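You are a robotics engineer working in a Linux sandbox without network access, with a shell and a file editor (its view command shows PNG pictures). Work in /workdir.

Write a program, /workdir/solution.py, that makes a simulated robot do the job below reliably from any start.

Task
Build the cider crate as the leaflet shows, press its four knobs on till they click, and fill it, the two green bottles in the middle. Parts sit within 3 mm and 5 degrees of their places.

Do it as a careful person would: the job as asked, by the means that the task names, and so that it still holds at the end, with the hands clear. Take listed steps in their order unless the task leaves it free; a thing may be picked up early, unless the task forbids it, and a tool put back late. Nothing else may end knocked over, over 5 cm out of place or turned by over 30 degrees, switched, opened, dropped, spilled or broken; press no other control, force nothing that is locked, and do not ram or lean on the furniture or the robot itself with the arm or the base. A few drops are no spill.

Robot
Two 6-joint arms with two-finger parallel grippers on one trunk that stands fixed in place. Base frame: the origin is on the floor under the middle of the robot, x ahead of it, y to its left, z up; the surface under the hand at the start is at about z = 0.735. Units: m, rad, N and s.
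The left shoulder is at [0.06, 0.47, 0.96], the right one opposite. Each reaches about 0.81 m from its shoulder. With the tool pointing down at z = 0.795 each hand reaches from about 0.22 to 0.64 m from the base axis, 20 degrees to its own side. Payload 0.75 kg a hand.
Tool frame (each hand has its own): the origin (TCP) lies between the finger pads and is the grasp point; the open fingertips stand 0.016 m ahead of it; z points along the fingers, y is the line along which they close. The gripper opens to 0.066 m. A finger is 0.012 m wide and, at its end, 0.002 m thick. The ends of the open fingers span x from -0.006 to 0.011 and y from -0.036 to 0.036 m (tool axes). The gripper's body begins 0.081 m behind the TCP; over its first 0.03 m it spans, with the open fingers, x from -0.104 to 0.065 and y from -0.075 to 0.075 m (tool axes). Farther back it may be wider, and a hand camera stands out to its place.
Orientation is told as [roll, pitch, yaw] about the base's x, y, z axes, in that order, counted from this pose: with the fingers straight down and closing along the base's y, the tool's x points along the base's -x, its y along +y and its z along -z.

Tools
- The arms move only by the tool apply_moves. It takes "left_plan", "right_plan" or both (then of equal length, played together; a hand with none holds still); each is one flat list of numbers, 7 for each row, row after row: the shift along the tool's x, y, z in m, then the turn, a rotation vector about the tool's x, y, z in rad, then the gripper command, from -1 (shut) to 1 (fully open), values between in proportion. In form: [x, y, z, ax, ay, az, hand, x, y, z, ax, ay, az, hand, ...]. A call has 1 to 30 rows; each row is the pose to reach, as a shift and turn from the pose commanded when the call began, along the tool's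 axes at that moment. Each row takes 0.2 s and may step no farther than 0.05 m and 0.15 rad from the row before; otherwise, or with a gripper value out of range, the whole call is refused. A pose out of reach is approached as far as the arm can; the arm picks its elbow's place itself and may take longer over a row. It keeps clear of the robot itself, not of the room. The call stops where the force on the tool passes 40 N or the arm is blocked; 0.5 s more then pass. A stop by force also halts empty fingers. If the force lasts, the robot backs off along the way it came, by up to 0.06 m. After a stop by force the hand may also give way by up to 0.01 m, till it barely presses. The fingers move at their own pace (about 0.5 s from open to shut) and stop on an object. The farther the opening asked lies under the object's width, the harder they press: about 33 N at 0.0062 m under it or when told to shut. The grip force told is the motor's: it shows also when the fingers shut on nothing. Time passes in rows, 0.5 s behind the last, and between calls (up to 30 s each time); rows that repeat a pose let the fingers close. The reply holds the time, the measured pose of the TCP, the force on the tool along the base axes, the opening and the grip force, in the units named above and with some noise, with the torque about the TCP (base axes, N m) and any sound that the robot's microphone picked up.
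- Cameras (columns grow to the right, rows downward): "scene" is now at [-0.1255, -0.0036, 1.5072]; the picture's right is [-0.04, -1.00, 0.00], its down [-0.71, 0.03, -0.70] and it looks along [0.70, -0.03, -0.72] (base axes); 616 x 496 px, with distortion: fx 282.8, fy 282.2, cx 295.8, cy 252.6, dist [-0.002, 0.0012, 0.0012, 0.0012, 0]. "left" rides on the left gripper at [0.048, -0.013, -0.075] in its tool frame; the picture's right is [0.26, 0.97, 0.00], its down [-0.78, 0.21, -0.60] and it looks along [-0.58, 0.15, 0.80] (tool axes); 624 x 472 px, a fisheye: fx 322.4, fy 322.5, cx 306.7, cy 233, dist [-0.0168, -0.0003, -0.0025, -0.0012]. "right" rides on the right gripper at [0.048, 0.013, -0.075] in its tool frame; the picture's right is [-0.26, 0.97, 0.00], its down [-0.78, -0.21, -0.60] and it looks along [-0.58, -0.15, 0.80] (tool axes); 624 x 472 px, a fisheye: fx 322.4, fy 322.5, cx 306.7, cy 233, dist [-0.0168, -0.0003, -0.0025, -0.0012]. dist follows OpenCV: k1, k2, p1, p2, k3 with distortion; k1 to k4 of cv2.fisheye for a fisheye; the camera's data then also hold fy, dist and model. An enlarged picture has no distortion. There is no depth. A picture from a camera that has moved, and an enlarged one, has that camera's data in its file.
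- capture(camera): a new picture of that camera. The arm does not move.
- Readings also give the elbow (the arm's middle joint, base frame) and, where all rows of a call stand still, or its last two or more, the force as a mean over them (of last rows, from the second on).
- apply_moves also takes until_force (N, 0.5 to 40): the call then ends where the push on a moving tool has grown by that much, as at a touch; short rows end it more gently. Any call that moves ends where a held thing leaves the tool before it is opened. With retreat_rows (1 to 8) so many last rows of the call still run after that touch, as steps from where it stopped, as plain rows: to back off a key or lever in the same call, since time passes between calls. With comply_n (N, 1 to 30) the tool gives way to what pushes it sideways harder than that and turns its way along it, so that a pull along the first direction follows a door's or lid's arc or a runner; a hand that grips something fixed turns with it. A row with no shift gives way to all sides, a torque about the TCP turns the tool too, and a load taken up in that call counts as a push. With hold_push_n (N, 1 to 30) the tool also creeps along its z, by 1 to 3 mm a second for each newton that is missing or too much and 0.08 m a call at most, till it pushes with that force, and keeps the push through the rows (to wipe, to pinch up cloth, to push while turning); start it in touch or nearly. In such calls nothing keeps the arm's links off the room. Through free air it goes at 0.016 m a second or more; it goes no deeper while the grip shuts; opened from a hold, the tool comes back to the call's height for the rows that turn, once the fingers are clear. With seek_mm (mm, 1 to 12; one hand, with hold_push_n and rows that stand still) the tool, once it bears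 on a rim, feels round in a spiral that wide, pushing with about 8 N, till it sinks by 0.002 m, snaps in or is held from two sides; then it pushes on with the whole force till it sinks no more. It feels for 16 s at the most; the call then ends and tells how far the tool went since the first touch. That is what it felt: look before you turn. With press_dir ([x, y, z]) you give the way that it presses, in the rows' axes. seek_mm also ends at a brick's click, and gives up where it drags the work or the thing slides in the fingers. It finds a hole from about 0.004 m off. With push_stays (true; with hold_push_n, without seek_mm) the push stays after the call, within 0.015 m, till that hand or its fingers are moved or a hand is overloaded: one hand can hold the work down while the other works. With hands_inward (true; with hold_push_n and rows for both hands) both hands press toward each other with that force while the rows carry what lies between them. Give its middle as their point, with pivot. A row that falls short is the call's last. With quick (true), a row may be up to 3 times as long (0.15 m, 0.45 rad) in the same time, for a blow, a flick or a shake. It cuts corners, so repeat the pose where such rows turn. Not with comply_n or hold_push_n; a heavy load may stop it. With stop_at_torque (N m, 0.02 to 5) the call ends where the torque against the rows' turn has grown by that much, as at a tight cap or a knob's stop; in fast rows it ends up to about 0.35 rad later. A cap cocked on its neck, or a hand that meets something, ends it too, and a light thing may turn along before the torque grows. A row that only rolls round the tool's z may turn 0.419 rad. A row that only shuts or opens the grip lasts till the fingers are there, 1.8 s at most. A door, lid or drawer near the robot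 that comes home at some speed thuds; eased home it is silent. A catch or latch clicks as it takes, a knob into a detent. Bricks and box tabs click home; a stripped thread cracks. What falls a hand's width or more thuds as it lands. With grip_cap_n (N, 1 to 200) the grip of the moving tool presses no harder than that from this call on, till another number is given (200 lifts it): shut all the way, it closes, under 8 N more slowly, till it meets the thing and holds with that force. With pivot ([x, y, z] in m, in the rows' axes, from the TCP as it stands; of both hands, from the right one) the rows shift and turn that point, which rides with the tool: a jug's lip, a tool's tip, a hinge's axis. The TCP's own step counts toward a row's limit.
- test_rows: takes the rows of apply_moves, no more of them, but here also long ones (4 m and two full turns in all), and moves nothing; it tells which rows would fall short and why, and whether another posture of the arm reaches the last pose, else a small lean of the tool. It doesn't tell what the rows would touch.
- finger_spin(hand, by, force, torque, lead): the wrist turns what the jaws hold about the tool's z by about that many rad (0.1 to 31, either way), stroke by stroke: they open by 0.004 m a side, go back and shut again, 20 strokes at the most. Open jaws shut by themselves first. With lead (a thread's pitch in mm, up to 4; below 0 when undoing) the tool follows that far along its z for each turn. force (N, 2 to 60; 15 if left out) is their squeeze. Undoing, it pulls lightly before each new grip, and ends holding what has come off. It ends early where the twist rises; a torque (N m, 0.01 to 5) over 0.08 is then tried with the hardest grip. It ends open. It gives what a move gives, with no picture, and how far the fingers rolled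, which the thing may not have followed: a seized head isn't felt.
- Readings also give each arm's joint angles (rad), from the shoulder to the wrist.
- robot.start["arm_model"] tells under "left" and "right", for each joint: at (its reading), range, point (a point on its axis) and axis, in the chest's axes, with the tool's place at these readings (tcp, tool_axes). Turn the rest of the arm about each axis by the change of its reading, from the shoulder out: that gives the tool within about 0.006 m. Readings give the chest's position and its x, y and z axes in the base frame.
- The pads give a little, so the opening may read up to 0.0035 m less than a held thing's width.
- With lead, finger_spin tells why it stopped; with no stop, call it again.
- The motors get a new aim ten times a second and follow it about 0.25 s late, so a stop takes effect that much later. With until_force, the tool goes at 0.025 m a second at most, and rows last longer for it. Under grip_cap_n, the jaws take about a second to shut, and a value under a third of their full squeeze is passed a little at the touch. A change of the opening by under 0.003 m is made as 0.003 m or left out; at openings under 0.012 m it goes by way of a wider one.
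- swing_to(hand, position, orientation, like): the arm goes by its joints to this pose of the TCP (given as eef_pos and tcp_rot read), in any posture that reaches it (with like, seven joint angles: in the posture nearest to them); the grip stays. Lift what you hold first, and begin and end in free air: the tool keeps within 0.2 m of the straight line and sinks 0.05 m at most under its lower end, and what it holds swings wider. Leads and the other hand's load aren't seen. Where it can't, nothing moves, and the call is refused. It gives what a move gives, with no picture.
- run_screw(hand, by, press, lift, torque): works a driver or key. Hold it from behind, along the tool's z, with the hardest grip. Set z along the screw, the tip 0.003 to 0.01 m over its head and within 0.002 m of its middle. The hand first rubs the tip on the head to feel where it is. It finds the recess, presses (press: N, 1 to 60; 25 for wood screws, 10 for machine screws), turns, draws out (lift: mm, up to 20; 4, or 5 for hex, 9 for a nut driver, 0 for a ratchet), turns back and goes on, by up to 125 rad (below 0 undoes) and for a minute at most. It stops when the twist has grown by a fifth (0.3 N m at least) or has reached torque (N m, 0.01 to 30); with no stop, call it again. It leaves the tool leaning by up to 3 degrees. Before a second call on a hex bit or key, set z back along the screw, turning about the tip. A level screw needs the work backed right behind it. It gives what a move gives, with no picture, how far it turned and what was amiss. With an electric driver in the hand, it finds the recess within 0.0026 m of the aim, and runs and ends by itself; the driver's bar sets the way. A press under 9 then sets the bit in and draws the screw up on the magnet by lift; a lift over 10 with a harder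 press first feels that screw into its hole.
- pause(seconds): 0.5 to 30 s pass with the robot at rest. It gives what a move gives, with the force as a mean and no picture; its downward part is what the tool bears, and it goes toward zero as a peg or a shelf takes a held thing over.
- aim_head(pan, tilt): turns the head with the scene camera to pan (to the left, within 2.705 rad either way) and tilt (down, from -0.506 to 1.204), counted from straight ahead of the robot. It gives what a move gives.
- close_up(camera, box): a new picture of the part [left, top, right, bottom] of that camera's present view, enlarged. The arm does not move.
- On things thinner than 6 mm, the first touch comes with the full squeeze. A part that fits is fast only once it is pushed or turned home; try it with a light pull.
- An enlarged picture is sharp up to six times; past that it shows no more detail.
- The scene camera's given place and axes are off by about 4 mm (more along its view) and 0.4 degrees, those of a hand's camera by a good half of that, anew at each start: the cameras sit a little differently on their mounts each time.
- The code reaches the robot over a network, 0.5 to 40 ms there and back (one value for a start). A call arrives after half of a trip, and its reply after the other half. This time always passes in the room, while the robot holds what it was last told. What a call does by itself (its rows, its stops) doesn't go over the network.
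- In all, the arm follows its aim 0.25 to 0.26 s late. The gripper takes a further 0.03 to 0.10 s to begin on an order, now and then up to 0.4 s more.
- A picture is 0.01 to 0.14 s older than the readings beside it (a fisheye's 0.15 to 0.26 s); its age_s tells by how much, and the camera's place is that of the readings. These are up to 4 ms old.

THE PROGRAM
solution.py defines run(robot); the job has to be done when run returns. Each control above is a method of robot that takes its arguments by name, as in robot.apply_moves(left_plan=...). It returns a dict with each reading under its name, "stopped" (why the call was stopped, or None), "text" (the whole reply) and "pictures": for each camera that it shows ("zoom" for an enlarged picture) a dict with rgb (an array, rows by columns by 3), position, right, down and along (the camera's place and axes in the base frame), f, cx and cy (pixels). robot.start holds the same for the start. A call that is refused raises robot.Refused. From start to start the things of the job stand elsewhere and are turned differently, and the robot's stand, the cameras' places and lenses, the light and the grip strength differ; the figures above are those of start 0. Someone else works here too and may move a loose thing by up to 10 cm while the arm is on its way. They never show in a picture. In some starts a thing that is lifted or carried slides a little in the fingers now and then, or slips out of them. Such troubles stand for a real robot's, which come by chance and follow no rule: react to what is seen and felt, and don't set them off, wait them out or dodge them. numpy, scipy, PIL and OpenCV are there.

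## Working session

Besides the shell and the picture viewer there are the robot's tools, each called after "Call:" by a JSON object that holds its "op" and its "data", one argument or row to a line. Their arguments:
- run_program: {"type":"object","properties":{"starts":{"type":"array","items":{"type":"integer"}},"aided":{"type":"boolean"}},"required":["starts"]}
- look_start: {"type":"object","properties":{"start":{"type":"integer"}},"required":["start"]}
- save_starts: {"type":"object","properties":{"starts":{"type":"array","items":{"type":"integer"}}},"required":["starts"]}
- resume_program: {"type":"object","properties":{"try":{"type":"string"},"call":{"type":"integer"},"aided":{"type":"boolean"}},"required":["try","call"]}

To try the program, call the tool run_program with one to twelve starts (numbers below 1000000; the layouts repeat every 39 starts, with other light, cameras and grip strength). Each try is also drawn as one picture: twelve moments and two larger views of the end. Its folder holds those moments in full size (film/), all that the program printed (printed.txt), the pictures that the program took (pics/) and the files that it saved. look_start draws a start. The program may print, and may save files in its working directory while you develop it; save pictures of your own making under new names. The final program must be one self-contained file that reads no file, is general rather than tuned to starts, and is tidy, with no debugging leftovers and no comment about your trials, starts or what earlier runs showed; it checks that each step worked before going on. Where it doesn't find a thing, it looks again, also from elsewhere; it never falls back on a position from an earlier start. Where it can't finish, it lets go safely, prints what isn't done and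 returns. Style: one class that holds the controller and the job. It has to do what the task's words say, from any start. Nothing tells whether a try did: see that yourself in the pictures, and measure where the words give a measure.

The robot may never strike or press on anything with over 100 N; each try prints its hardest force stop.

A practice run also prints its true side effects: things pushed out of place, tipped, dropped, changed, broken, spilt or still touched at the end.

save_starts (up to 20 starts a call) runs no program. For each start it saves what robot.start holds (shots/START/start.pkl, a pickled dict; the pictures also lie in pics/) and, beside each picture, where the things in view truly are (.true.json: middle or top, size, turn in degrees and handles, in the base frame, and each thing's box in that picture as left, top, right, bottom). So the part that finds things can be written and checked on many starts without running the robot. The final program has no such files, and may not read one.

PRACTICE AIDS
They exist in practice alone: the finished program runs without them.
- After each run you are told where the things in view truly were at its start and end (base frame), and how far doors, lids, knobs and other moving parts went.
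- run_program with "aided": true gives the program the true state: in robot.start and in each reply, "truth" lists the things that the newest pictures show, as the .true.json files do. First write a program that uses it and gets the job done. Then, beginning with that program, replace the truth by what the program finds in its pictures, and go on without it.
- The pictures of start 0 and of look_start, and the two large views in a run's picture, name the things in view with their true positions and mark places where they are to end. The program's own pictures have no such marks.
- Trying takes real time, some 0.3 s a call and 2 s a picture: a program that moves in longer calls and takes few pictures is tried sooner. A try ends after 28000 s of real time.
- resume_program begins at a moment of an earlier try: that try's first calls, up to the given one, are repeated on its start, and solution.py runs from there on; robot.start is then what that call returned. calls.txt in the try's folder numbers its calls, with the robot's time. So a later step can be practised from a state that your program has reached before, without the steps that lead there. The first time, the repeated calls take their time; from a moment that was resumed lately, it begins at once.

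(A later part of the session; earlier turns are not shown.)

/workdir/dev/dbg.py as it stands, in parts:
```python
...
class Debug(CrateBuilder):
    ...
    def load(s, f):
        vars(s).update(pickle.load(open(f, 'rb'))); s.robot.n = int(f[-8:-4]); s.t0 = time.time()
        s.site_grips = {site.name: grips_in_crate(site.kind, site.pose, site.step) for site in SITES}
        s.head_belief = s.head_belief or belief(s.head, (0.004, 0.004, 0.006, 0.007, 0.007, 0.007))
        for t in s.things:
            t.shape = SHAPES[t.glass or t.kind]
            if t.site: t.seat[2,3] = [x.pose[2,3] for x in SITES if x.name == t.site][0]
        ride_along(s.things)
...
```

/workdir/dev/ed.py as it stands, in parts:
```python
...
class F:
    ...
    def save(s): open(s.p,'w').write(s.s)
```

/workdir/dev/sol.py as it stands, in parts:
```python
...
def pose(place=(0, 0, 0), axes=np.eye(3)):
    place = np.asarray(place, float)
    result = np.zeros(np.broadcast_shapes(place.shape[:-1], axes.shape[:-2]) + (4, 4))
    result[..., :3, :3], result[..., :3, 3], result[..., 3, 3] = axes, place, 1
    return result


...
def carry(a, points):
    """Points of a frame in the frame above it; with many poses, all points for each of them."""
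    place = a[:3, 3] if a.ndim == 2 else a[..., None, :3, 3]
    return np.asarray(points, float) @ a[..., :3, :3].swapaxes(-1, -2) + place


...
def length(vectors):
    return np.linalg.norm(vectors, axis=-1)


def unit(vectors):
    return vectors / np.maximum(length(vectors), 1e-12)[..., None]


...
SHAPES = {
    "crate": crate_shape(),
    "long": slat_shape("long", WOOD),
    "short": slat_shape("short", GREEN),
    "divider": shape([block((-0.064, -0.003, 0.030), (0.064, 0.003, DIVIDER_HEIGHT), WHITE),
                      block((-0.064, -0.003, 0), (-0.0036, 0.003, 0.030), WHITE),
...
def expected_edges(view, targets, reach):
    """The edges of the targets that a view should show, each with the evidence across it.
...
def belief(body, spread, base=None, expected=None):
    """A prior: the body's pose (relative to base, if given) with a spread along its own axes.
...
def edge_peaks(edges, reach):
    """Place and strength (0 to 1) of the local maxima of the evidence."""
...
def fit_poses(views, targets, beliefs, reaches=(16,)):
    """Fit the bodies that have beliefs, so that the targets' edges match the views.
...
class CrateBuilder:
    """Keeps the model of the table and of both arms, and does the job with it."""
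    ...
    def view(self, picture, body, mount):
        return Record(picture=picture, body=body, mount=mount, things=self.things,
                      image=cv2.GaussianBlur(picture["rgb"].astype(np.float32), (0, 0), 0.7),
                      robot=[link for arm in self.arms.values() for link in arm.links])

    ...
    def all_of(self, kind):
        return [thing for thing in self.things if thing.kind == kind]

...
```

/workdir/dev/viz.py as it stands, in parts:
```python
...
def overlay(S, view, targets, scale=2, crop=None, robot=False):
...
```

```bash
cd /workdir; cat dev/dbg.py dev/x3.py dev/mk.py dev/kin.py dev/lg dev/viz.py dev/ed.py
```

```text
import os, pickle, sys, time, traceback
sys.path.insert(0, '/workdir/dev')
import viz
np.set_printoptions(precision=1, suppress=True, linewidth=200)
S = Record(**globals())
LOG = open('log.txt', 'w', buffering=1)
def sc(r, t): return '%d/%d %.2f' % (np.trace(r.found[id(t)]), np.trace(r.expected[id(t)]), agreement(r, t))
def mm(a): return np.round(1e3*np.asarray(a), 1)
def where(T): return '(%.4f %.4f %.4f yaw %.1f tilt %.1f)' % (*T[:3,3], np.degrees(yaw_of(T)), np.degrees(min(tilt_of(T), np.pi-tilt_of(T))))
class Spy:
    def __init__(s, r): s.r = r; s.start = r.start; s.Refused = r.Refused; s.n = 0; s.last = r.start; s.spent = 0
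    def __getattr__(s, name):
        def f(**k):
            s.n += 1; t = time.time(); out = getattr(s.r, name)(**k); s.spent += time.time() - t
            if 'time' in out: s.last = out
            if out.get('stopped'): print('   !! call', s.n, name, 'STOPPED', out['stopped'], file=LOG)
            for line in out.get('text', '').split('\n'):
                if any(w in line.lower() for w in ('sound', 'heard', 'microphone', 'click', 'thud')): print('   ~~ call', s.n, line, [k for k in out if not k.startswith(('left', 'right'))], file=LOG)
            return out
        return f
class Debug(CrateBuilder):
    def __init__(s, robot): super().__init__(Spy(robot)); s.t0 = time.time()
    def say(s, *a): print('[%d %.0fs]' % (s.robot.n, s.robot.last['time']), *a, file=LOG)
    def follow(s, arm, joints, free=True, push=0.0):
        r = super().follow(arm, joints, free, push); T = true_tool(arm, np.array(joints[-1]), arm.errors)
        s.say('     ', arm.name[0], len(joints), 'rows' if free else 'ROWS', 'z %.1f' % (1e3*(arm.hand.pose[2,3]-TABLE)), 'miss', mm(arm.hand.pose[:3,3]-T[:3,3]), mm(turn_of(arm.hand.pose @ inverse(T))), 'F', arm.force, 'open %.1f' % (1e3*arm.opening), *(['push', push] if push else []))
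        return r
    def lower(s, arm, frame, goal, stops, span):
        n = s.robot.n; h = super().lower(arm, frame, goal, stops, span); here = arm.hand.pose @ frame
        s.say('    lower', s.robot.n - n, 'calls, ends', mm((here-goal)[:3,3]), mm(turn_of(here @ inverse(goal))))
        return h
    def look(s, arm, beliefs=(), scene=None):
        h = arm.hand.pose; bodies = [x for x in s.parts() if any(x is b.body or x is b.base for b in beliefs)]; old = [b.pose for b in bodies]
        r = super().look(arm, beliefs, scene)
        bad = [t.kind + ' ' + sc(r, t) for t in s.parts() if refuted(r, t)]
        s.say('    look', arm.name[0], 'hand', mm(arm.hand.pose[:3,3]-h[:3,3]), mm(turn_of(arm.hand.pose @ inverse(h))), sc(r, arm.hand),
              'all %d/%d' % (np.trace(sum(r.found.values())), np.trace(sum(r.expected.values()))), *(['REFUTED', bad] if bad else []))
        for b, o in zip(bodies, old):
            s.say('         ', b.kind, mm((b.pose-o)[:3,3]), mm(turn_of(b.pose @ inverse(o))), 'sd', mm(np.sqrt(np.diag(r.scatter[id(b)]))[:3]), sc(r, b))
        viz.tile([viz.overlay(S, v, s.parts() + [arm.hand], 1) for v in r.views], 'look_%04d.jpg' % s.robot.n, len(r.views))
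        return r
    def transfer(s, way):
        s.say('WAY', way.arm.name, way.thing.kind, way.site.name if way.site else '-', 'cost %.1f lean %.0f' % (way.cost, 180-np.degrees(tilt_of(way.grip))), where(way.thing.pose), where(way.goal))
        return super().transfer(way)
    def keep(s): pickle.dump({k: v for k, v in vars(s).items() if k != 'robot' and not callable(v)}, open('state_%04d.pkl' % s.robot.n, 'wb'))
    def advance(s):
        s.keep()
        try: super().advance()
        except Exception as e: s.say('TROUBLE', repr(e)); raise
    def load(s, f):
        vars(s).update(pickle.load(open(f, 'rb'))); s.robot.n = int(f[-8:-4]); s.t0 = time.time()
        s.site_grips = {site.name: grips_in_crate(site.kind, site.pose, site.step) for site in SITES}
        s.head_belief = s.head_belief or belief(s.head, (0.004, 0.004, 0.006, 0.007, 0.007, 0.007))
        for t in s.things:
            t.shape = SHAPES[t.glass or t.kind]
            if t.site: t.seat[2,3] = [x.pose[2,3] for x in SITES if x.name == t.site][0]
        ride_along(s.things)
    def survey(s):
        old = list(s.things); P = [t.pose for t in old]
        try: super().survey()
        finally: s.say('SURVEY new', [(t.kind, where(t.pose)) for t in s.things if not any(t is o for o in old)] if old else len(s.things), 'gone', [(o.kind, where(p)) for o, p in zip(old, P) if not any(t is o for t in s.things)],
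                       'moved', [(o.kind, mm((o.pose-p)[:2,3]).tolist()) for o, p in zip(old, P) if length((o.pose-p)[:2,3]) > .003 and not o.carrier], 'missing', s.missing())
    def end(s):
        print(*['  %s %s %s %s' % (t.kind, t.glass or '', t.site or '', where(t.pose)) for t in s.things], sep='\n', file=open('things.txt', 'w'))
        print('real %.0f s, in calls %.0f s; open sites %d' % (time.time()-s.t0, s.robot.spent, len(s.open_sites())))
RESUME, UNTIL = '017_start0/state_0322.pkl', None
class X(Debug):
    def press(s, arm):
        q = arm.joints.copy(); site = s.crate.pose[2,3] + WALL_TOP
        for push in (4, 8, 12, 16, 20, 24, 28, 32):
            r = s.follow(arm, [q], free=False, push=push); s.say('PRESS', push, 'knob %.1f' % (1e3*(arm.held.pose[2,3]-site)), arm.force)
            if 'click' in r['text']: break
def run(robot):
    b=X(robot); troubles=0
    try:
        if RESUME: b.load('/workdir/runs/'+RESUME)
        else: b.start_up()
        while b.open_sites() and b.open_sites()[0].kind!=UNTIL:
            try: b.advance()
            except RuntimeError as e:
                troubles+=1; b.setbacks+=1
                if troubles>3: raise
                b.recover()
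        b.keep()
    except Exception: print(traceback.format_exc()[-500:])
    finally: b.end()
"concatenate the parts into dev/sol.py (importable) ; with args: also write solution.py with the extra dev files appended"
import sys,glob
src=''.join(open(f).read() for f in sorted(glob.glob('/workdir/src/p*.py')))
open('/workdir/dev/sol.py','w').write(src)
if len(sys.argv)>1:
    open('/workdir/solution.py','w').write(src+''.join('\n\n'+open(f'/workdir/dev/{n}.py').read() for n in sys.argv[1:] if n!='final'))
"planner on a layout, with perfect arms and no vision"
import sys,pickle,time; sys.path[:0]=['/workdir/dev']
from sol import *
def w(T): return '(%.3f %.3f %.0f)'%(*T[:2,3],np.degrees(yaw_of(T)))
class Kin(CrateBuilder):
    def __init__(s,n):
        st=pickle.load(open(f'/workdir/shots/{n}/start.pkl','rb')); super().__init__(Record(start=st)); s.log=[]
        L,table=pickle.load(open(f'/workdir/lay/{n}.pkl','rb')); s.table=table.astype(np.float32)
        for k,g,P in L:
            if n>11 and k=='leaflet': continue
            o=body_of(SHAPES[g or k],P,k); o.glass=g
            if k=='knob' and n>11 and (P[1,3]>-.05 or any(overlap(footprint(o.shape,P),footprint(t.shape,t.pose)) for t in s.things)): continue
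            s.things.append(o)
        s.crate=s.all_of('crate')[0]; rng=np.random.default_rng(n)
        if n>11:
            o=body_of(SHAPES['leaflet'],upright(.67,s.crate.pose[1,3],TABLE,-np.pi/2),'leaflet')
            while any(overlap(footprint(o.shape,shifted(o.pose,(-.01,0,0))),footprint(t.shape,t.pose)) for t in s.things): o.pose[0,3]+=.01
            s.things.append(o)
        while len(s.all_of('knob'))<4:
            o=body_of(SHAPES['knob'],upright(rng.uniform(.28,.46),rng.uniform(-.5,-.2),TABLE),'knob')
            if read_map(s.table,o.pose[:3,3])>.04 and not any(overlap(footprint(o.shape,o.pose,(.02,.02)),footprint(t.shape,t.pose)) for t in s.things): s.things.append(o)
        for a in s.arms.values(): s.follow(a,[joints_for(a,s.rest_pose(a))])
    def follow(s,arm,joints,free=True,push=0):
        arm.joints=np.array(joints[-1]); arm.opening=KIT[arm.held.kind].width if arm.held else arm.grip; arm.reading=link_poses(arm,arm.joints)[2]; s.update_links(arm)
    def lower(s,arm,frame,goal,stops,span): s.follow(arm,[joints_for(arm,goal@inverse(frame))]); return 0
    def set_grip(s,arm,o): arm.grip=o; arm.opening=o or s.way.spec.width
    def press(s,way): pass
    def look(s,arm,beliefs=(),scene=None): return Record(found={id(t):99*np.eye(3) for t in s.things},expected={id(t):99*np.eye(3) for t in s.things})
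    def pick(s,way):
        s.way=way; lean=np.degrees(np.pi-tilt_of(way.grip)); a=way.arm
        far=max(length(wrist_of(a,T)) for T in (raised(way.thing.pose@way.grip,.03),raised(way.goal@way.grip,way.rise)))
        tag=(way.thing.kind[:2] if way.site else way.thing.kind.upper())
        s.log.append('%s%s%.0f:%.1f'%(tag,'<>'[a.name=='right'],lean,way.cost)+('' if way.site else w(way.thing.pose)+w(way.goal))+('!%.3f'%far if far>(.548 if way.spec.weight>2 else .583) else ''))
        s.worst=max(getattr(s,'worst',0),way.cost); super().pick(way)
if __name__=='__main__':
  for n in map(int,sys.argv[1:]):
    t=time.time(); b=Kin(n); k=0
    try:
        while b.open_sites() and k<40: b.advance(); k+=1
    except RuntimeError as e: b.log.append('FAIL '+str(e)+' '+str(b.open_sites()[0].kind)+str([w(x) for x in b.stations.values()]))
    print(n,'%.0fs'%(time.time()-t),k,'worst %.1f'%getattr(b,'worst',0),' '.join(b.log),flush=True)
#!/bin/bash
# usage: dev/lg RUN from to [pattern-to-drop]
d=$(ls -d /workdir/runs/$1* | head -1)
awk -v a=$2 -v b=$3 '{ if (match($0,/^\[[0-9]+/)) n=substr($0,2,RLENGTH-1)+0; if (n>=a && n<=b) print }' $d/log.txt | sed -E 's/ +/ /g; s/\[ /[/g; s/ \]/]/g; s/\(left hand\).*//; s/\(right hand\).*//' | grep -vE "${4:-^$}" | cut -c1-${5:-150}
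import numpy as np, cv2
from PIL import Image
def overlay(S, view, targets, scale=2, crop=None, robot=False):
    im=cv2.resize(view.picture['rgb'],None,fx=scale,fy=scale,interpolation=cv2.INTER_CUBIC)
    e=S.expected_edges(view,targets,4) if targets else None
    if e:
        at,st=S.edge_peaks(e,4); ok=((np.abs(at)<1.3)&(st>0)).any(1)
        for p,o in zip(e.pixels,ok):
            cv2.circle(im,tuple(int(round(v*16)) for v in (p+.5)*scale-.5),14,(0,255,255) if o else (255,0,255),-1,cv2.LINE_AA,4)
    if robot:
        eye=view.body.pose@view.mount
        for b in view.robot:
            P=S.carry(S.inverse(eye)@b.pose,b.shape.points); px=S.project(view.picture,P)
            for p in px[S.in_picture(view.picture,P,px,0)]: cv2.circle(im,tuple(int(round(v)) for v in (p+.5)*scale-.5),1,(255,255,0),-1)
    if crop: im=im[crop[1]*scale:crop[3]*scale,crop[0]*scale:crop[2]*scale]
    return im
def tile(ims,out,cols=2):
    w=max(i.shape[1] for i in ims);h=max(i.shape[0] for i in ims);M=np.zeros((h*((len(ims)+cols-1)//cols),w*cols,3),np.uint8)
    for k,i in enumerate(ims): M[(k//cols)*h:(k//cols)*h+i.shape[0],(k%cols)*w:(k%cols)*w+i.shape[1]]=i
    Image.fromarray(M).save(out)
"tiny edit helper: from ed import *; f=F('src/..'); f.rep(a,b); f.between(a,b,new); f.save()"
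class F:
    def __init__(s,p): s.p='/workdir/'+p; s.s=open(s.p).read()
    def rep(s,a,b):
        assert s.s.count(a)==1,(s.s.count(a),a); s.s=s.s.replace(a,b); s.save()
    def between(s,a,b,new):
        i=s.s.index(a); j=s.s.index(b,i+1) if b else len(s.s); s.s=s.s[:i]+new+s.s[j:]; s.save()
    def save(s): open(s.p,'w').write(s.s)
```

View /workdir/runs/018_start0/look_0725.jpg

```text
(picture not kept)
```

```bash
cd /workdir; dev/lg 018 571 730 ' rows | ROWS ' 170 | head -90; ls runs/018_start0/pics | wc -l; ls runs/018_start0/pics | tail -5
```

```text
[571 834s] look r hand [0.1 0. -0.] [0.1 -0.5 0.7] 29/40 0.69 all 708/1118 REFUTED ['short 20/70 0.30', 'short 9/60 0.16', 'bottle 4/21 0.27']
[571 834s] crate [-5.7 -5. -0.] [0. 0. -17.6] sd [0.1 0.1 0.] 92/134 0.49
[571 834s] knob [-4.7 -7.5 -0.2] [-4.9 1.9 -17.6] sd [0.4 0.6 0.6] 45/68 0.63
[571 834s] WAY right bottle (6, -0.068, -0.034) cost 0.7 lean 38 (0.5783 -0.3959 0.7350 yaw 0.0 tilt 0.0) (0.4285 0.0147 0.7491 yaw 14.2 tilt 0.0)
[574 841s] look r hand [0. 0.3 -2.1] [-1.7 2.5 3.] 25/31 0.66 all 149/289 REFUTED ['bottle 4/39 0.13', 'bottle 9/61 0.20']
[574 841s] bottle [-0.3 0.3 0.] [-0. -0. -0.1] sd [0.6 0.6 0.1] 32/45 0.73
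[577 845s] lower 3 calls, ends [-0.5 1.6 -0.8] [1.4 6.3 2.4]
[583 856s] look r hand [0.3 -0.1 1.7] [0.2 -2.1 -1.2] 17/31 0.48 all 712/1210 REFUTED ['short 19/70 0.30', 'short 12/60 0.21', 'bottle 0/11 0.23', 'bottle 9/66 0.16']
[583 856s] crate [-0.1 0. -0.] [0. 0. -0.1] sd [0.1 0.1 0.] 92/134 0.49
[583 856s] bottle [3.2 2. 3.2] [24.8 -28.6 -1.9] sd [1.1 0.7 1.1] 66/109 0.52
[597 872s] lower 14 calls, ends [2.6 0.6 0.9] [4.4 -6.9 0.3]
[602 876s] look r hand [0.1 0.5 -0.] [0.3 -1.2 0.2] 31/43 0.71 all 840/1238 REFUTED ['short 16/70 0.26', 'bottle 9/29 0.31']
[602 876s] crate [0. -0. -0.] [0. -0. -0.4] sd [0.1 0.1 0.] 86/126 0.54
[602 876s] bottle [1.6 -1.7 0.6] [0.4 -10.8 -0.4] sd [1.1 0.8 0.7] 81/95 0.75
[602 876s] WAY right bottle (6, 0, -0.034) cost 0.4 lean 30 (0.5028 -0.2921 0.7350 yaw 0.0 tilt 0.0) (0.3604 0.0157 0.7491 yaw 44.1 tilt 0.0)
[604 881s] look r hand [-4.6 -0.6 -0.1] [4.9 -1. -3.6] 28/36 0.74 all 184/281 REFUTED ['bottle 33/76 0.18']
[604 881s] bottle [1.2 -0.2 0.] [-0. 0. 0.] sd [0.4 0.4 0.1] 32/46 0.64
[607 885s] lower 3 calls, ends [-0.1 -1.1 -0.1] [-2.6 -0. -2.5]
[613 895s] look r hand [1.8 4.2 1.4] [-7. -4. -0.8] 12/22 0.46 all 847/1292 REFUTED ['short 20/70 0.29', 'short 17/59 0.29']
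[613 895s] crate [-0.1 -0.1 -0.] [0. 0. 0.2] sd [0.1 0.1 0.] 114/155 0.53
[613 895s] bottle [4.5 1.8 -4.1] [-14.4 -13. -0.9] sd [0.7 0.7 0.6] 46/101 0.37
[615 895s] look r hand [-0.2 0.3 0.1] [-0.8 -0.6 -0.5] 13/22 0.51 all 858/1285 REFUTED ['short 20/70 0.29', 'short 16/59 0.28']
[615 895s] crate [0. -0. -0.] [0. 0. -0.1] sd [0.1 0.1 0.] 113/155 0.53
[615 895s] bottle [-1.7 1.3 1.4] [11.8 -9.8 14.] sd [0.6 0.7 0.6] 46/96 0.38
[615 895s] TROUBLE RuntimeError('a bottle is not where it was')
[621 904s] SURVEY new [] gone [] moved [('crate', [1.2, 4.0]), ('bottle', [6.6, 3.8]), ('bottle', [6.4, 2.8]), ('bottle', [3.9, 0.3]), ('bottle', [5.6, 3.1])] missing []
[621 904s] WAY right bottle (6, 0, -0.034) cost 0.1 lean 29 (0.1734 -0.5462 0.8945 yaw 1.2 tilt 29.1) (0.3614 0.0196 0.7491 yaw 59.3 tilt 0.0)
[625 914s] look r hand [0.9 2.9 0.1] [3.5 0.7 3.] 13/26 0.43 all 834/1256 REFUTED ['short 15/59 0.28', 'bottle 3/18 0.21']
[625 914s] crate [-0.5 -0.3 -0.] [0. 0. 0.1] sd [0.1 0.1 0.] 112/155 0.52
[625 914s] bottle [0.3 5. -0.8] [7.7 11.6 3.9] sd [0.6 0.6 0.5] 71/114 0.53
[639 930s] lower 14 calls, ends [2.9 1.3 1.8] [3.4 -6. -2.3]
[644 934s] look r hand [0.1 0. -0.3] [-1.8 0.4 1.4] 25/36 0.71 all 896/1291 REFUTED ['short 16/70 0.25', 'bottle 3/20 0.30', 'bottle 3/15 0.30']
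[644 934s] crate [0.2 0.1 -0.] [0. -0. -0.3] sd [0.1 0.1 0.] 118/162 0.59
[644 934s] bottle [1.1 -0.1 1.7] [6.9 -5. -0.3] sd [1.2 1.4 0.6] 63/84 0.74
[644 934s] WAY right bottle (6, -0.068, 0.034) cost 0.4 lean 30 (0.4692 -0.3832 0.7350 yaw 0.0 tilt 0.0) (0.4282 -0.0494 0.7491 yaw -30.7 tilt 0.0)
[647 941s] look r hand [-0.2 3.2 -4.3] [3.6 -1.1 2.6] 24/27 0.81 all 330/600 REFUTED ['long 18/73 0.28', 'bottle 17/75 0.15']
[647 941s] bottle [-3.1 2.7 0.] [0. -0. -0.] sd [0.7 0.4 0.1] 36/47 0.75
[651 946s] lower 4 calls, ends [0.2 -0.3 -0.3] [3.2 -0.8 7.5]
[657 956s] look r hand [-2.3 -2.4 3.9] [6.6 9.2 -11.4] 16/25 0.60 all 888/1486 REFUTED ['short 18/70 0.27', 'short 12/60 0.21', 'bottle 52/139 0.29']
[657 956s] crate [-0. -0.1 -0.] [0. -0. -0.5] sd [0.1 0.1 0.] 87/134 0.53
[657 956s] bottle [-1.4 -1.2 4.1] [9. -4.7 -11.2] sd [0.7 0.5 0.7] 63/113 0.47
[677 979s] lower 20 calls, ends [1.8 1.2 2.4] [3.4 -6.2 1.8]
[682 984s] look r hand [-0.1 0.7 -0.1] [-2.7 -2.5 2.7] 30/40 0.69 all 1000/1521
[682 984s] crate [0.1 0.1 -0.] [0. 0. -0.1] sd [0.1 0.1 0.] 80/137 0.48
[682 984s] bottle [0.7 1.8 1.9] [2.9 -2.8 -0.1] sd [1.4 0.7 0.8] 76/91 0.78
[682 984s] WAY right bottle (6, 0.068, -0.034) cost 0.2 lean 20 (0.4621 -0.1950 0.7350 yaw 0.0 tilt 0.0) (0.2931 0.0202 0.7491 yaw 59.3 tilt 0.0)
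[684 987s] look r hand [-1. 0.1 -1.9] [2.6 -0.6 3.9] 23/26 0.82 all 224/311 REFUTED ['bottle 0/8 0.28']
[684 987s] bottle [-1.2 0.2 0.] [-0. -0. 0.1] sd [0.4 0.3 0.1] 41/46 0.85
[687 991s] lower 3 calls, ends [-0.4 -0.4 0.7] [-2.7 -1.9 0.2]
[692 998s] look r hand [1.3 1.7 2.3] [-2.1 -9.7 4.3] 10/19 0.47 all 839/1334 REFUTED ['short 13/60 0.23', 'bottle 12/61 0.16']
[692 998s] crate [-0.2 0. -0.] [0. -0. 1.4] sd [0.1 0.1 0.] 108/177 0.53
[692 998s] bottle [3.2 4.1 2.] [16.8 -13.5 4.3] sd [0.4 0.4 0.4] 55/91 0.56
[708 1017s] lower 16 calls, ends [2. 2.2 1.7] [6. -4.1 -0.8]
[713 1020s] look r hand [0.8 -0.9 -0.5] [4.5 1.9 -2.6] 20/28 0.70 all 834/1270 REFUTED ['bottle 0/17 0.15', 'bottle 12/51 0.23']
[713 1020s] crate [0.3 0.1 -0.] [-0. -0. 1.4] sd [0.1 0.1 0.] 109/176 0.54
[713 1020s] bottle [1.3 0.7 0.5] [7.4 -11.3 1.4] sd [1. 1. 0.6] 70/96 0.73
[713 1020s] WAY right bottle (6, 0, 0.034) cost 0.4 lean 30 (0.6003 -0.2939 0.7350 yaw 0.0 tilt 0.0) (0.3604 -0.0485 0.7491 yaw -0.6 tilt 0.0)
[716 1027s] look r hand [-5.1 1.4 -2.7] [1.7 8.3 4.5] 27/35 0.61 all 87/105
[716 1027s] bottle [0.6 -0.3 0.] [0. -0. 0.] sd [0.7 0.7 0.1] 44/52 0.82
[719 1031s] lower 3 calls, ends [0.3 -1.6 -1.2] [2.8 -0. -2.9]
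[725 1039s] look r hand [1.5 0.6 3.8] [1.4 -8.5 -7.6] 8/21 0.35 all 649/1140 REFUTED ['short 14/59 0.25', 'bottle 44/108 0.26', 'bottle 19/68 0.21', 'bottle 42/104 0.29']
[725 1039s] crate [-0.1 -0.2 -0.] [0. 0. -1.7] sd [0.1 0.1 0.] 81/133 0.51
[725 1039s] bottle [-7.2 1.9 5.2] [8.2 53.9 -8.8] sd [1.5 0.5 0.6] 42/104 0.29
[727 1039s] look r hand [-0.4 0.2 0.3] [-1.1 -2.9 -0.] 8/21 0.35 all 653/1114 REFUTED ['short 7/59 0.14', 'bottle 43/102 0.28', 'bottle 23/68 0.27']
[727 1039s] crate [0.1 -0. -0.] [0. 0. 0.] sd [0.1 0.1 0.] 81/133 0.55
[727 1039s] bottle [-4.3 0.7 1.] [-1.2 14. -2.1] sd [0.8 0.5 0.6] 43/95 0.46
[727 1039s] TROUBLE RuntimeError('a bottle is not where it was')
158
781_zoom.png
782_right.json
782_right.png
783_zoom.json
783_zoom.png
```

```bash
cd /workdir; df -h . | tail -1; du -sh runs; ls runs; ls runs/018_start0/pics | head -8; sed -n '1,3p;320,326p' runs/018_start0/calls.txt | cut -c1-150; tail -3 runs/018_start0/calls.txt | cut -c1-150; cat dev/u6.py; python - <<'E'
import json,glob
for f in sorted(glob.glob('shots/0/pics/*scene*.true.json')):
    d=json.load(open(f)); 
    for t in (d if isinstance(d,list) else d.get('things',d)):
        if 'bottle' in str(t)[:60]: print(t)
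E
```

```text
/dev/vda        252G  2.3G   79G   3% /
611M	runs
003_start0
004_start0
005_start0
006_start1
006_start2
006_start3
007_start0
007_start1
007_start10
007_start11
007_start2
007_start3
007_start4
007_start5
007_start6
007_start7
007_start8
007_start9
008_start0
009_start0
010_start0
011_start0
012_start0
013_start0
014_start0
015_start0
016_start0
017_start0
018_start0
363_zoom.json
363_zoom.png
367_left.json
367_left.png
376_left.json
376_left.png
377_zoom.json
377_zoom.png
1 3.5 s swing_to
2 5.1 s swing_to
3 6.2 s aim_head
320 481.5 s apply_moves
321 481.5 s capture
322 481.5 s close_up
323 489.4 s apply_moves
324 490.5 s apply_moves
325 490.5 s capture
326 491.8 s apply_moves
725 1039.0 s close_up
726 1039.8 s capture
727 1039.8 s close_up
"agreement of right and wrong poses on saved survey pictures"
import sys,pickle,collections; sys.path[:0]=['/workdir/dev']
from sol import *
R=collections.defaultdict(list); W=collections.defaultdict(list); rng=np.random.default_rng(0)
for s in range(0,12,2):
    d=pickle.load(open(f'sv/{s}.pkl','rb')); L,_=pickle.load(open(f'lay/{s}.pkl','rb'))
    b=CrateBuilder.__new__(CrateBuilder); b.things=[body_of(SHAPES[g or k],P,k) for k,g,P in L]; b.arms={}
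    b.head=body_of(None,camera_pose(d['scene'])); views=[b.view(p,b.head,pose()) for p in d['zooms']]
    fit=fit_poses(views,b.parts(),[belief(b.head,(.004,.004,.006,.007,.007,.007))]+[belief(t,.004*ON_TABLE) for t in b.parts()])
    for t in b.parts():
        R[t.kind].append(agreement(fit,t)); P=t.pose
        t.pose=P@pose((rng.choice([-1,1])*rng.uniform(.02,.06),0,0)); g=fit_poses(views,[t],[belief(t,.003*ON_TABLE)])
        W[t.kind].append(agreement(g,t)); t.pose=P
for k in R: print(k,'right',np.percentile(R[k],(0,10,50)).round(2),'wrong',np.percentile(W[k],(50,90,100)).round(2))
{'name': 'stubby cider bottle', 'centre': [0.464, -0.202, 0.82], 'size': [0.057, 0.056, 0.17], 'yaw': -102.0, 'tilt': 0, 'foot_top_z': [0.735, 0.904], 'box': [336, 249, 357, 293]}
{'name': 'stubby apple juice bottle', 'centre': [0.511, -0.296, 0.82], 'size': [0.057, 0.056, 0.17], 'yaw': -77.0, 'tilt': 0, 'foot_top_z': [0.735, 0.904], 'box': [360, 238, 383, 281]}
{'name': 'stubby cider bottle', 'centre': [0.471, -0.39, 0.82], 'size': [0.057, 0.056, 0.17], 'yaw': 147.0, 'tilt': 0, 'foot_top_z': [0.735, 0.904], 'box': [390, 246, 417, 289]}
{'name': 'stubby cider bottle', 'centre': [0.58, -0.191, 0.82], 'size': [0.057, 0.056, 0.17], 'yaw': -66.0, 'tilt': 0, 'foot_top_z': [0.735, 0.904], 'box': [329, 224, 348, 267]}
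{'name': 'stubby apple juice bottle', 'centre': [0.608, -0.301, 0.82], 'size': [0.057, 0.056, 0.17], 'yaw': 98.0, 'tilt': 0, 'foot_top_z': [0.735, 0.904], 'box': [357, 219, 377, 260]}
```

```bash
cd /workdir; ls runs/018_start0/pics/*.png | tail -24 | xargs -n1 basename | tr '\n' ' '; python - <<'E'
from PIL import Image
import glob
fs=sorted(glob.glob('runs/018_start0/pics/*.png'))
names=[f for f in fs if 'right' in f][-8:]
ims=[Image.open(f).convert('RGB') for f in names[:6]]
W=Image.new('RGB',(624*3,472*2))
for k,i in enumerate(ims): W.paste(i,(624*(k%3),472*(k//3)))
W.resize((1560,787)).save('v/a.jpg',quality=88); print(names[:6])
E
```

```text
667_right.png 668_zoom.png 672_zoom.png 673_zoom.png 674_zoom.png 677_right.png 678_zoom.png 697_right.png 698_zoom.png 701_right.png 710_right.png 711_zoom.png 736_right.png 737_zoom.png 739_right.png 746_right.png 747_zoom.png 767_right.png 768_zoom.png 771_right.png 780_right.png 781_zoom.png 782_right.png 783_zoom.png ['runs/018_start0/pics/710_right.png', 'runs/018_start0/pics/736_right.png', 'runs/018_start0/pics/739_right.png', 'runs/018_start0/pics/746_right.png', 'runs/018_start0/pics/767_right.png', 'runs/018_start0/pics/771_right.png']
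```

View /workdir/v/a.jpg

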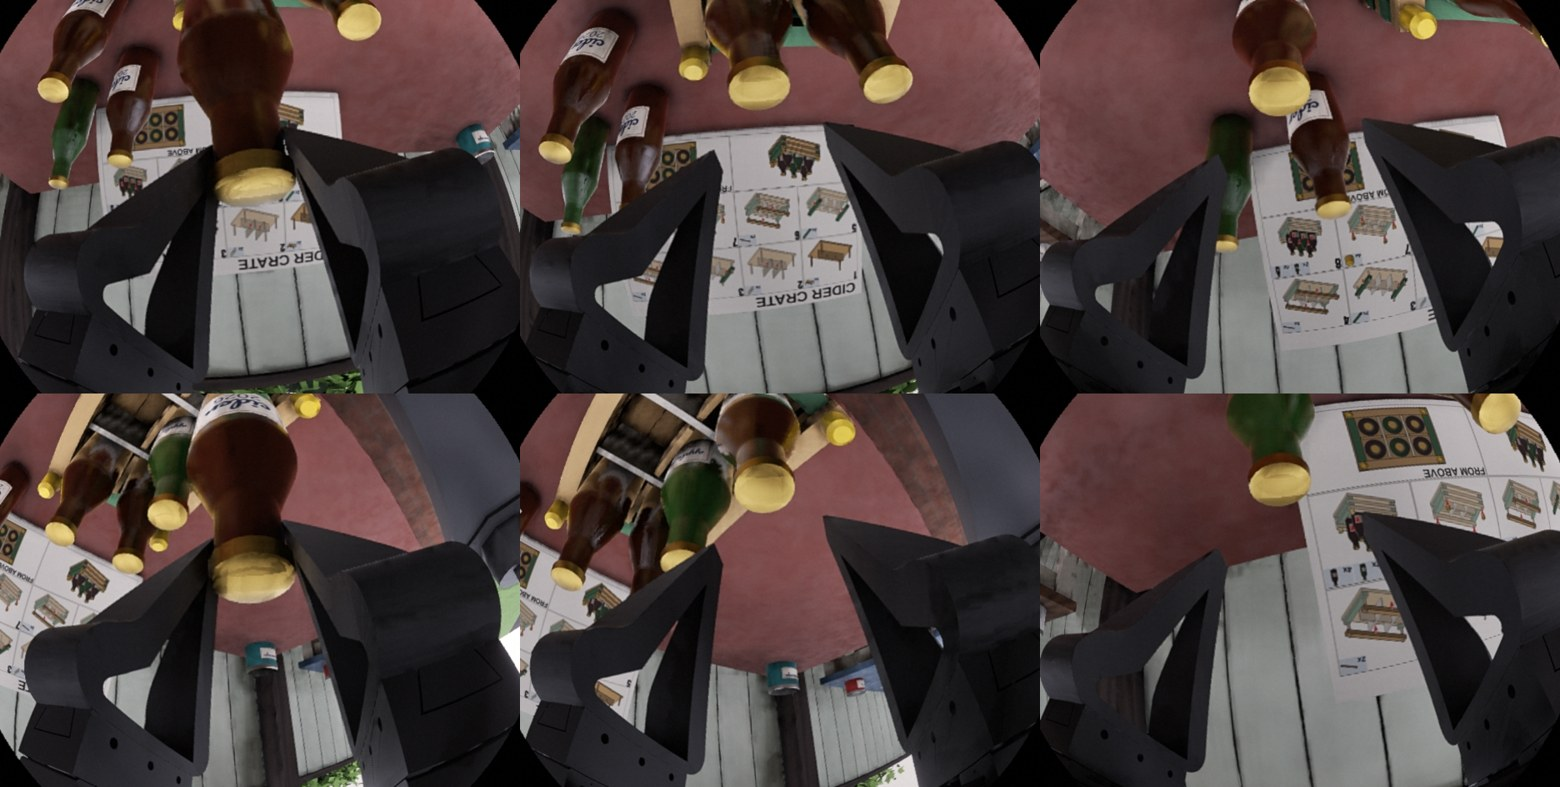

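```bash
cd /workdir; cat > dev/b1.py <<'E'
"bottle profile residuals"
import sys,pickle,json; sys.path[:0]=['/workdir/dev']
from sol import *
import sol, viz
from PIL import Image
np.set_printoptions(precision=1,suppress=True,linewidth=200)
def pic(n):
    import glob
    f=glob.glob(f'runs/018_start0/pics/{n}_*.png')[0]; d=json.load(open(f[:-3]+'json')); d['rgb']=np.array(Image.open(f).convert('RGB')); return d
def load(n):
    b=CrateBuilder.__new__(CrateBuilder); vars(b).update(pickle.load(open(f'runs/018_start0/state_{n:04d}.pkl','rb')))
    for t in b.things: t.shape=SHAPES[t.glass or t.kind]
    return b
if __name__=='__main__':
  print(json.load(open('runs/018_start0/pics/737_zoom.json')))
  R=[]; ims=[]
  for st,hand,zooms in ((682,736,[737]),(713,767,[768]),(644,697,[698]),(621,None,[672,673,674])):
    b=load(st); a=b.arms['right']
    views=([b.view(pic(hand),a.hand,a.mount)] if hand else [])+[b.view(pic(z),b.head,pose()) for z in zooms]
    for t in b.all_of('bottle'):
        if t.carrier is a.hand: continue
        t.carrier=None
        for v in views:
            fit=fit_poses([v],[t],[belief(t,np.array([.003,.003,.001,.005,.005,.01]))],(12,))
            if np.trace(fit.found[id(t)])<12: continue
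            e=expected_edges(v,[t],6)
            at,s=edge_peaks(e,6); k=(s*np.exp(-(at/5)**2)).argmax(1); i=np.arange(len(k))
            eye=(v.body.pose@v.mount)[:3,3]; P=carry(t.pose,e.local); d=length(P-eye)
            radial=unit((P-t.pose[:3,3])*(1,1,0)); out=(e.across*radial).sum(1)
            off=at[i,k]*d/v.picture['f']
            for j in i[(s[i,k]>0)]: R.append((e.local[j,2],off[j]*np.sign(out[j]),abs(out[j]),off[j]*np.sign(e.across[j,2]),d[j],np.hypot(*e.local[j,:2])))
    ims+=[viz.overlay(sol,v,b.all_of('bottle'),1) for v in views[:2]]
  R=np.array(R)
  for z0,z1 in zip(*(lambda a:(a[:-1],a[1:]))([-.001,.002,.004,.03,.06,.08,.09,.096,.1,.104,.108,.112,.116,.12,.124,.128,.132,.136,.14,.145,.15,.156,.161,.163,.17])):
    m=(R[:,0]>=z0)&(R[:,0]<z1)&(R[:,2]>.7); m2=(R[:,0]>=z0)&(R[:,0]<z1)&(R[:,2]<.7)
    if m.sum(): print('%.3f n%3d r %.1f off'%(z0,m.sum(),1e3*R[m,5].mean()),1e3*np.percentile(R[m,1],(25,50,75)), 'up', m2.sum(), 1e3*np.percentile(R[m2,3],(25,50,75)) if m2.sum() else '')
E
OMP_NUM_THREADS=1 python dev/b1.py
```

```text
{'position': [-0.132, 0.0, 1.4974], 'right': [0.0005, -1.0, 0.0], 'down': [-0.7964, -0.0004, -0.6047], 'along': [0.6047, 0.0003, -0.7964], 'f': 1036.9, 'cx': 182.9, 'cy': 274.7, 'age_s': 0.07}
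-0.001 n175 r 26.0 off [-0.8 -0.1  0.5] up 4 [1.7 2.  2.3]
0.002 n277 r 27.6 off [0.1 0.3 2.6] up 5 [0.4 0.6 0.9]
0.090 n 75 r 27.6 off [-0.7 -0.3 -0.1] up 0 
0.096 n268 r 27.6 off [-0.5  0.   0.4] up 0 
0.100 n  2 r 25.8 off [-0.3 -0.1 -0. ] up 0 
0.104 n  9 r 24.6 off [-1.1 -0.2 -0.2] up 0 
0.108 n  9 r 23.4 off [-0.9 -0.2 -0.1] up 0 
0.112 n 26 r 21.5 off [-0.6  0.   0.5] up 0 
0.116 n 15 r 19.8 off [0.1 0.2 0.4] up 0 
0.120 n 20 r 18.6 off [-0.7 -0.2  0.2] up 0 
0.124 n 59 r 16.7 off [-0.8 -0.4 -0. ] up 0 
0.128 n 33 r 15.0 off [-1.2 -0.8 -0.4] up 0 
0.132 n 14 r 13.8 off [-1.  -0.3 -0. ] up 0 
0.136 n 70 r 12.1 off [0.2 0.4 0.8] up 0 
0.140 n 40 r 12.0 off [-0.   0.3  0.7] up 0 
0.145 n 76 r 11.9 off [-0.2  0.1  0.5] up 0 
0.150 n  8 r 11.9 off [-0.5 -0.   0.3] up 0 
0.156 n  3 r 11.8 off [-0.5 -0.4 -0.2] up 0 
0.161 n218 r 14.2 off [-0.8 -0.3  0. ] up 46 [0.4 0.5 0.7]
0.163 n444 r 13.5 off [0.1 0.4 0.6] up 118 [-0.3 -0.1  0.2]
```

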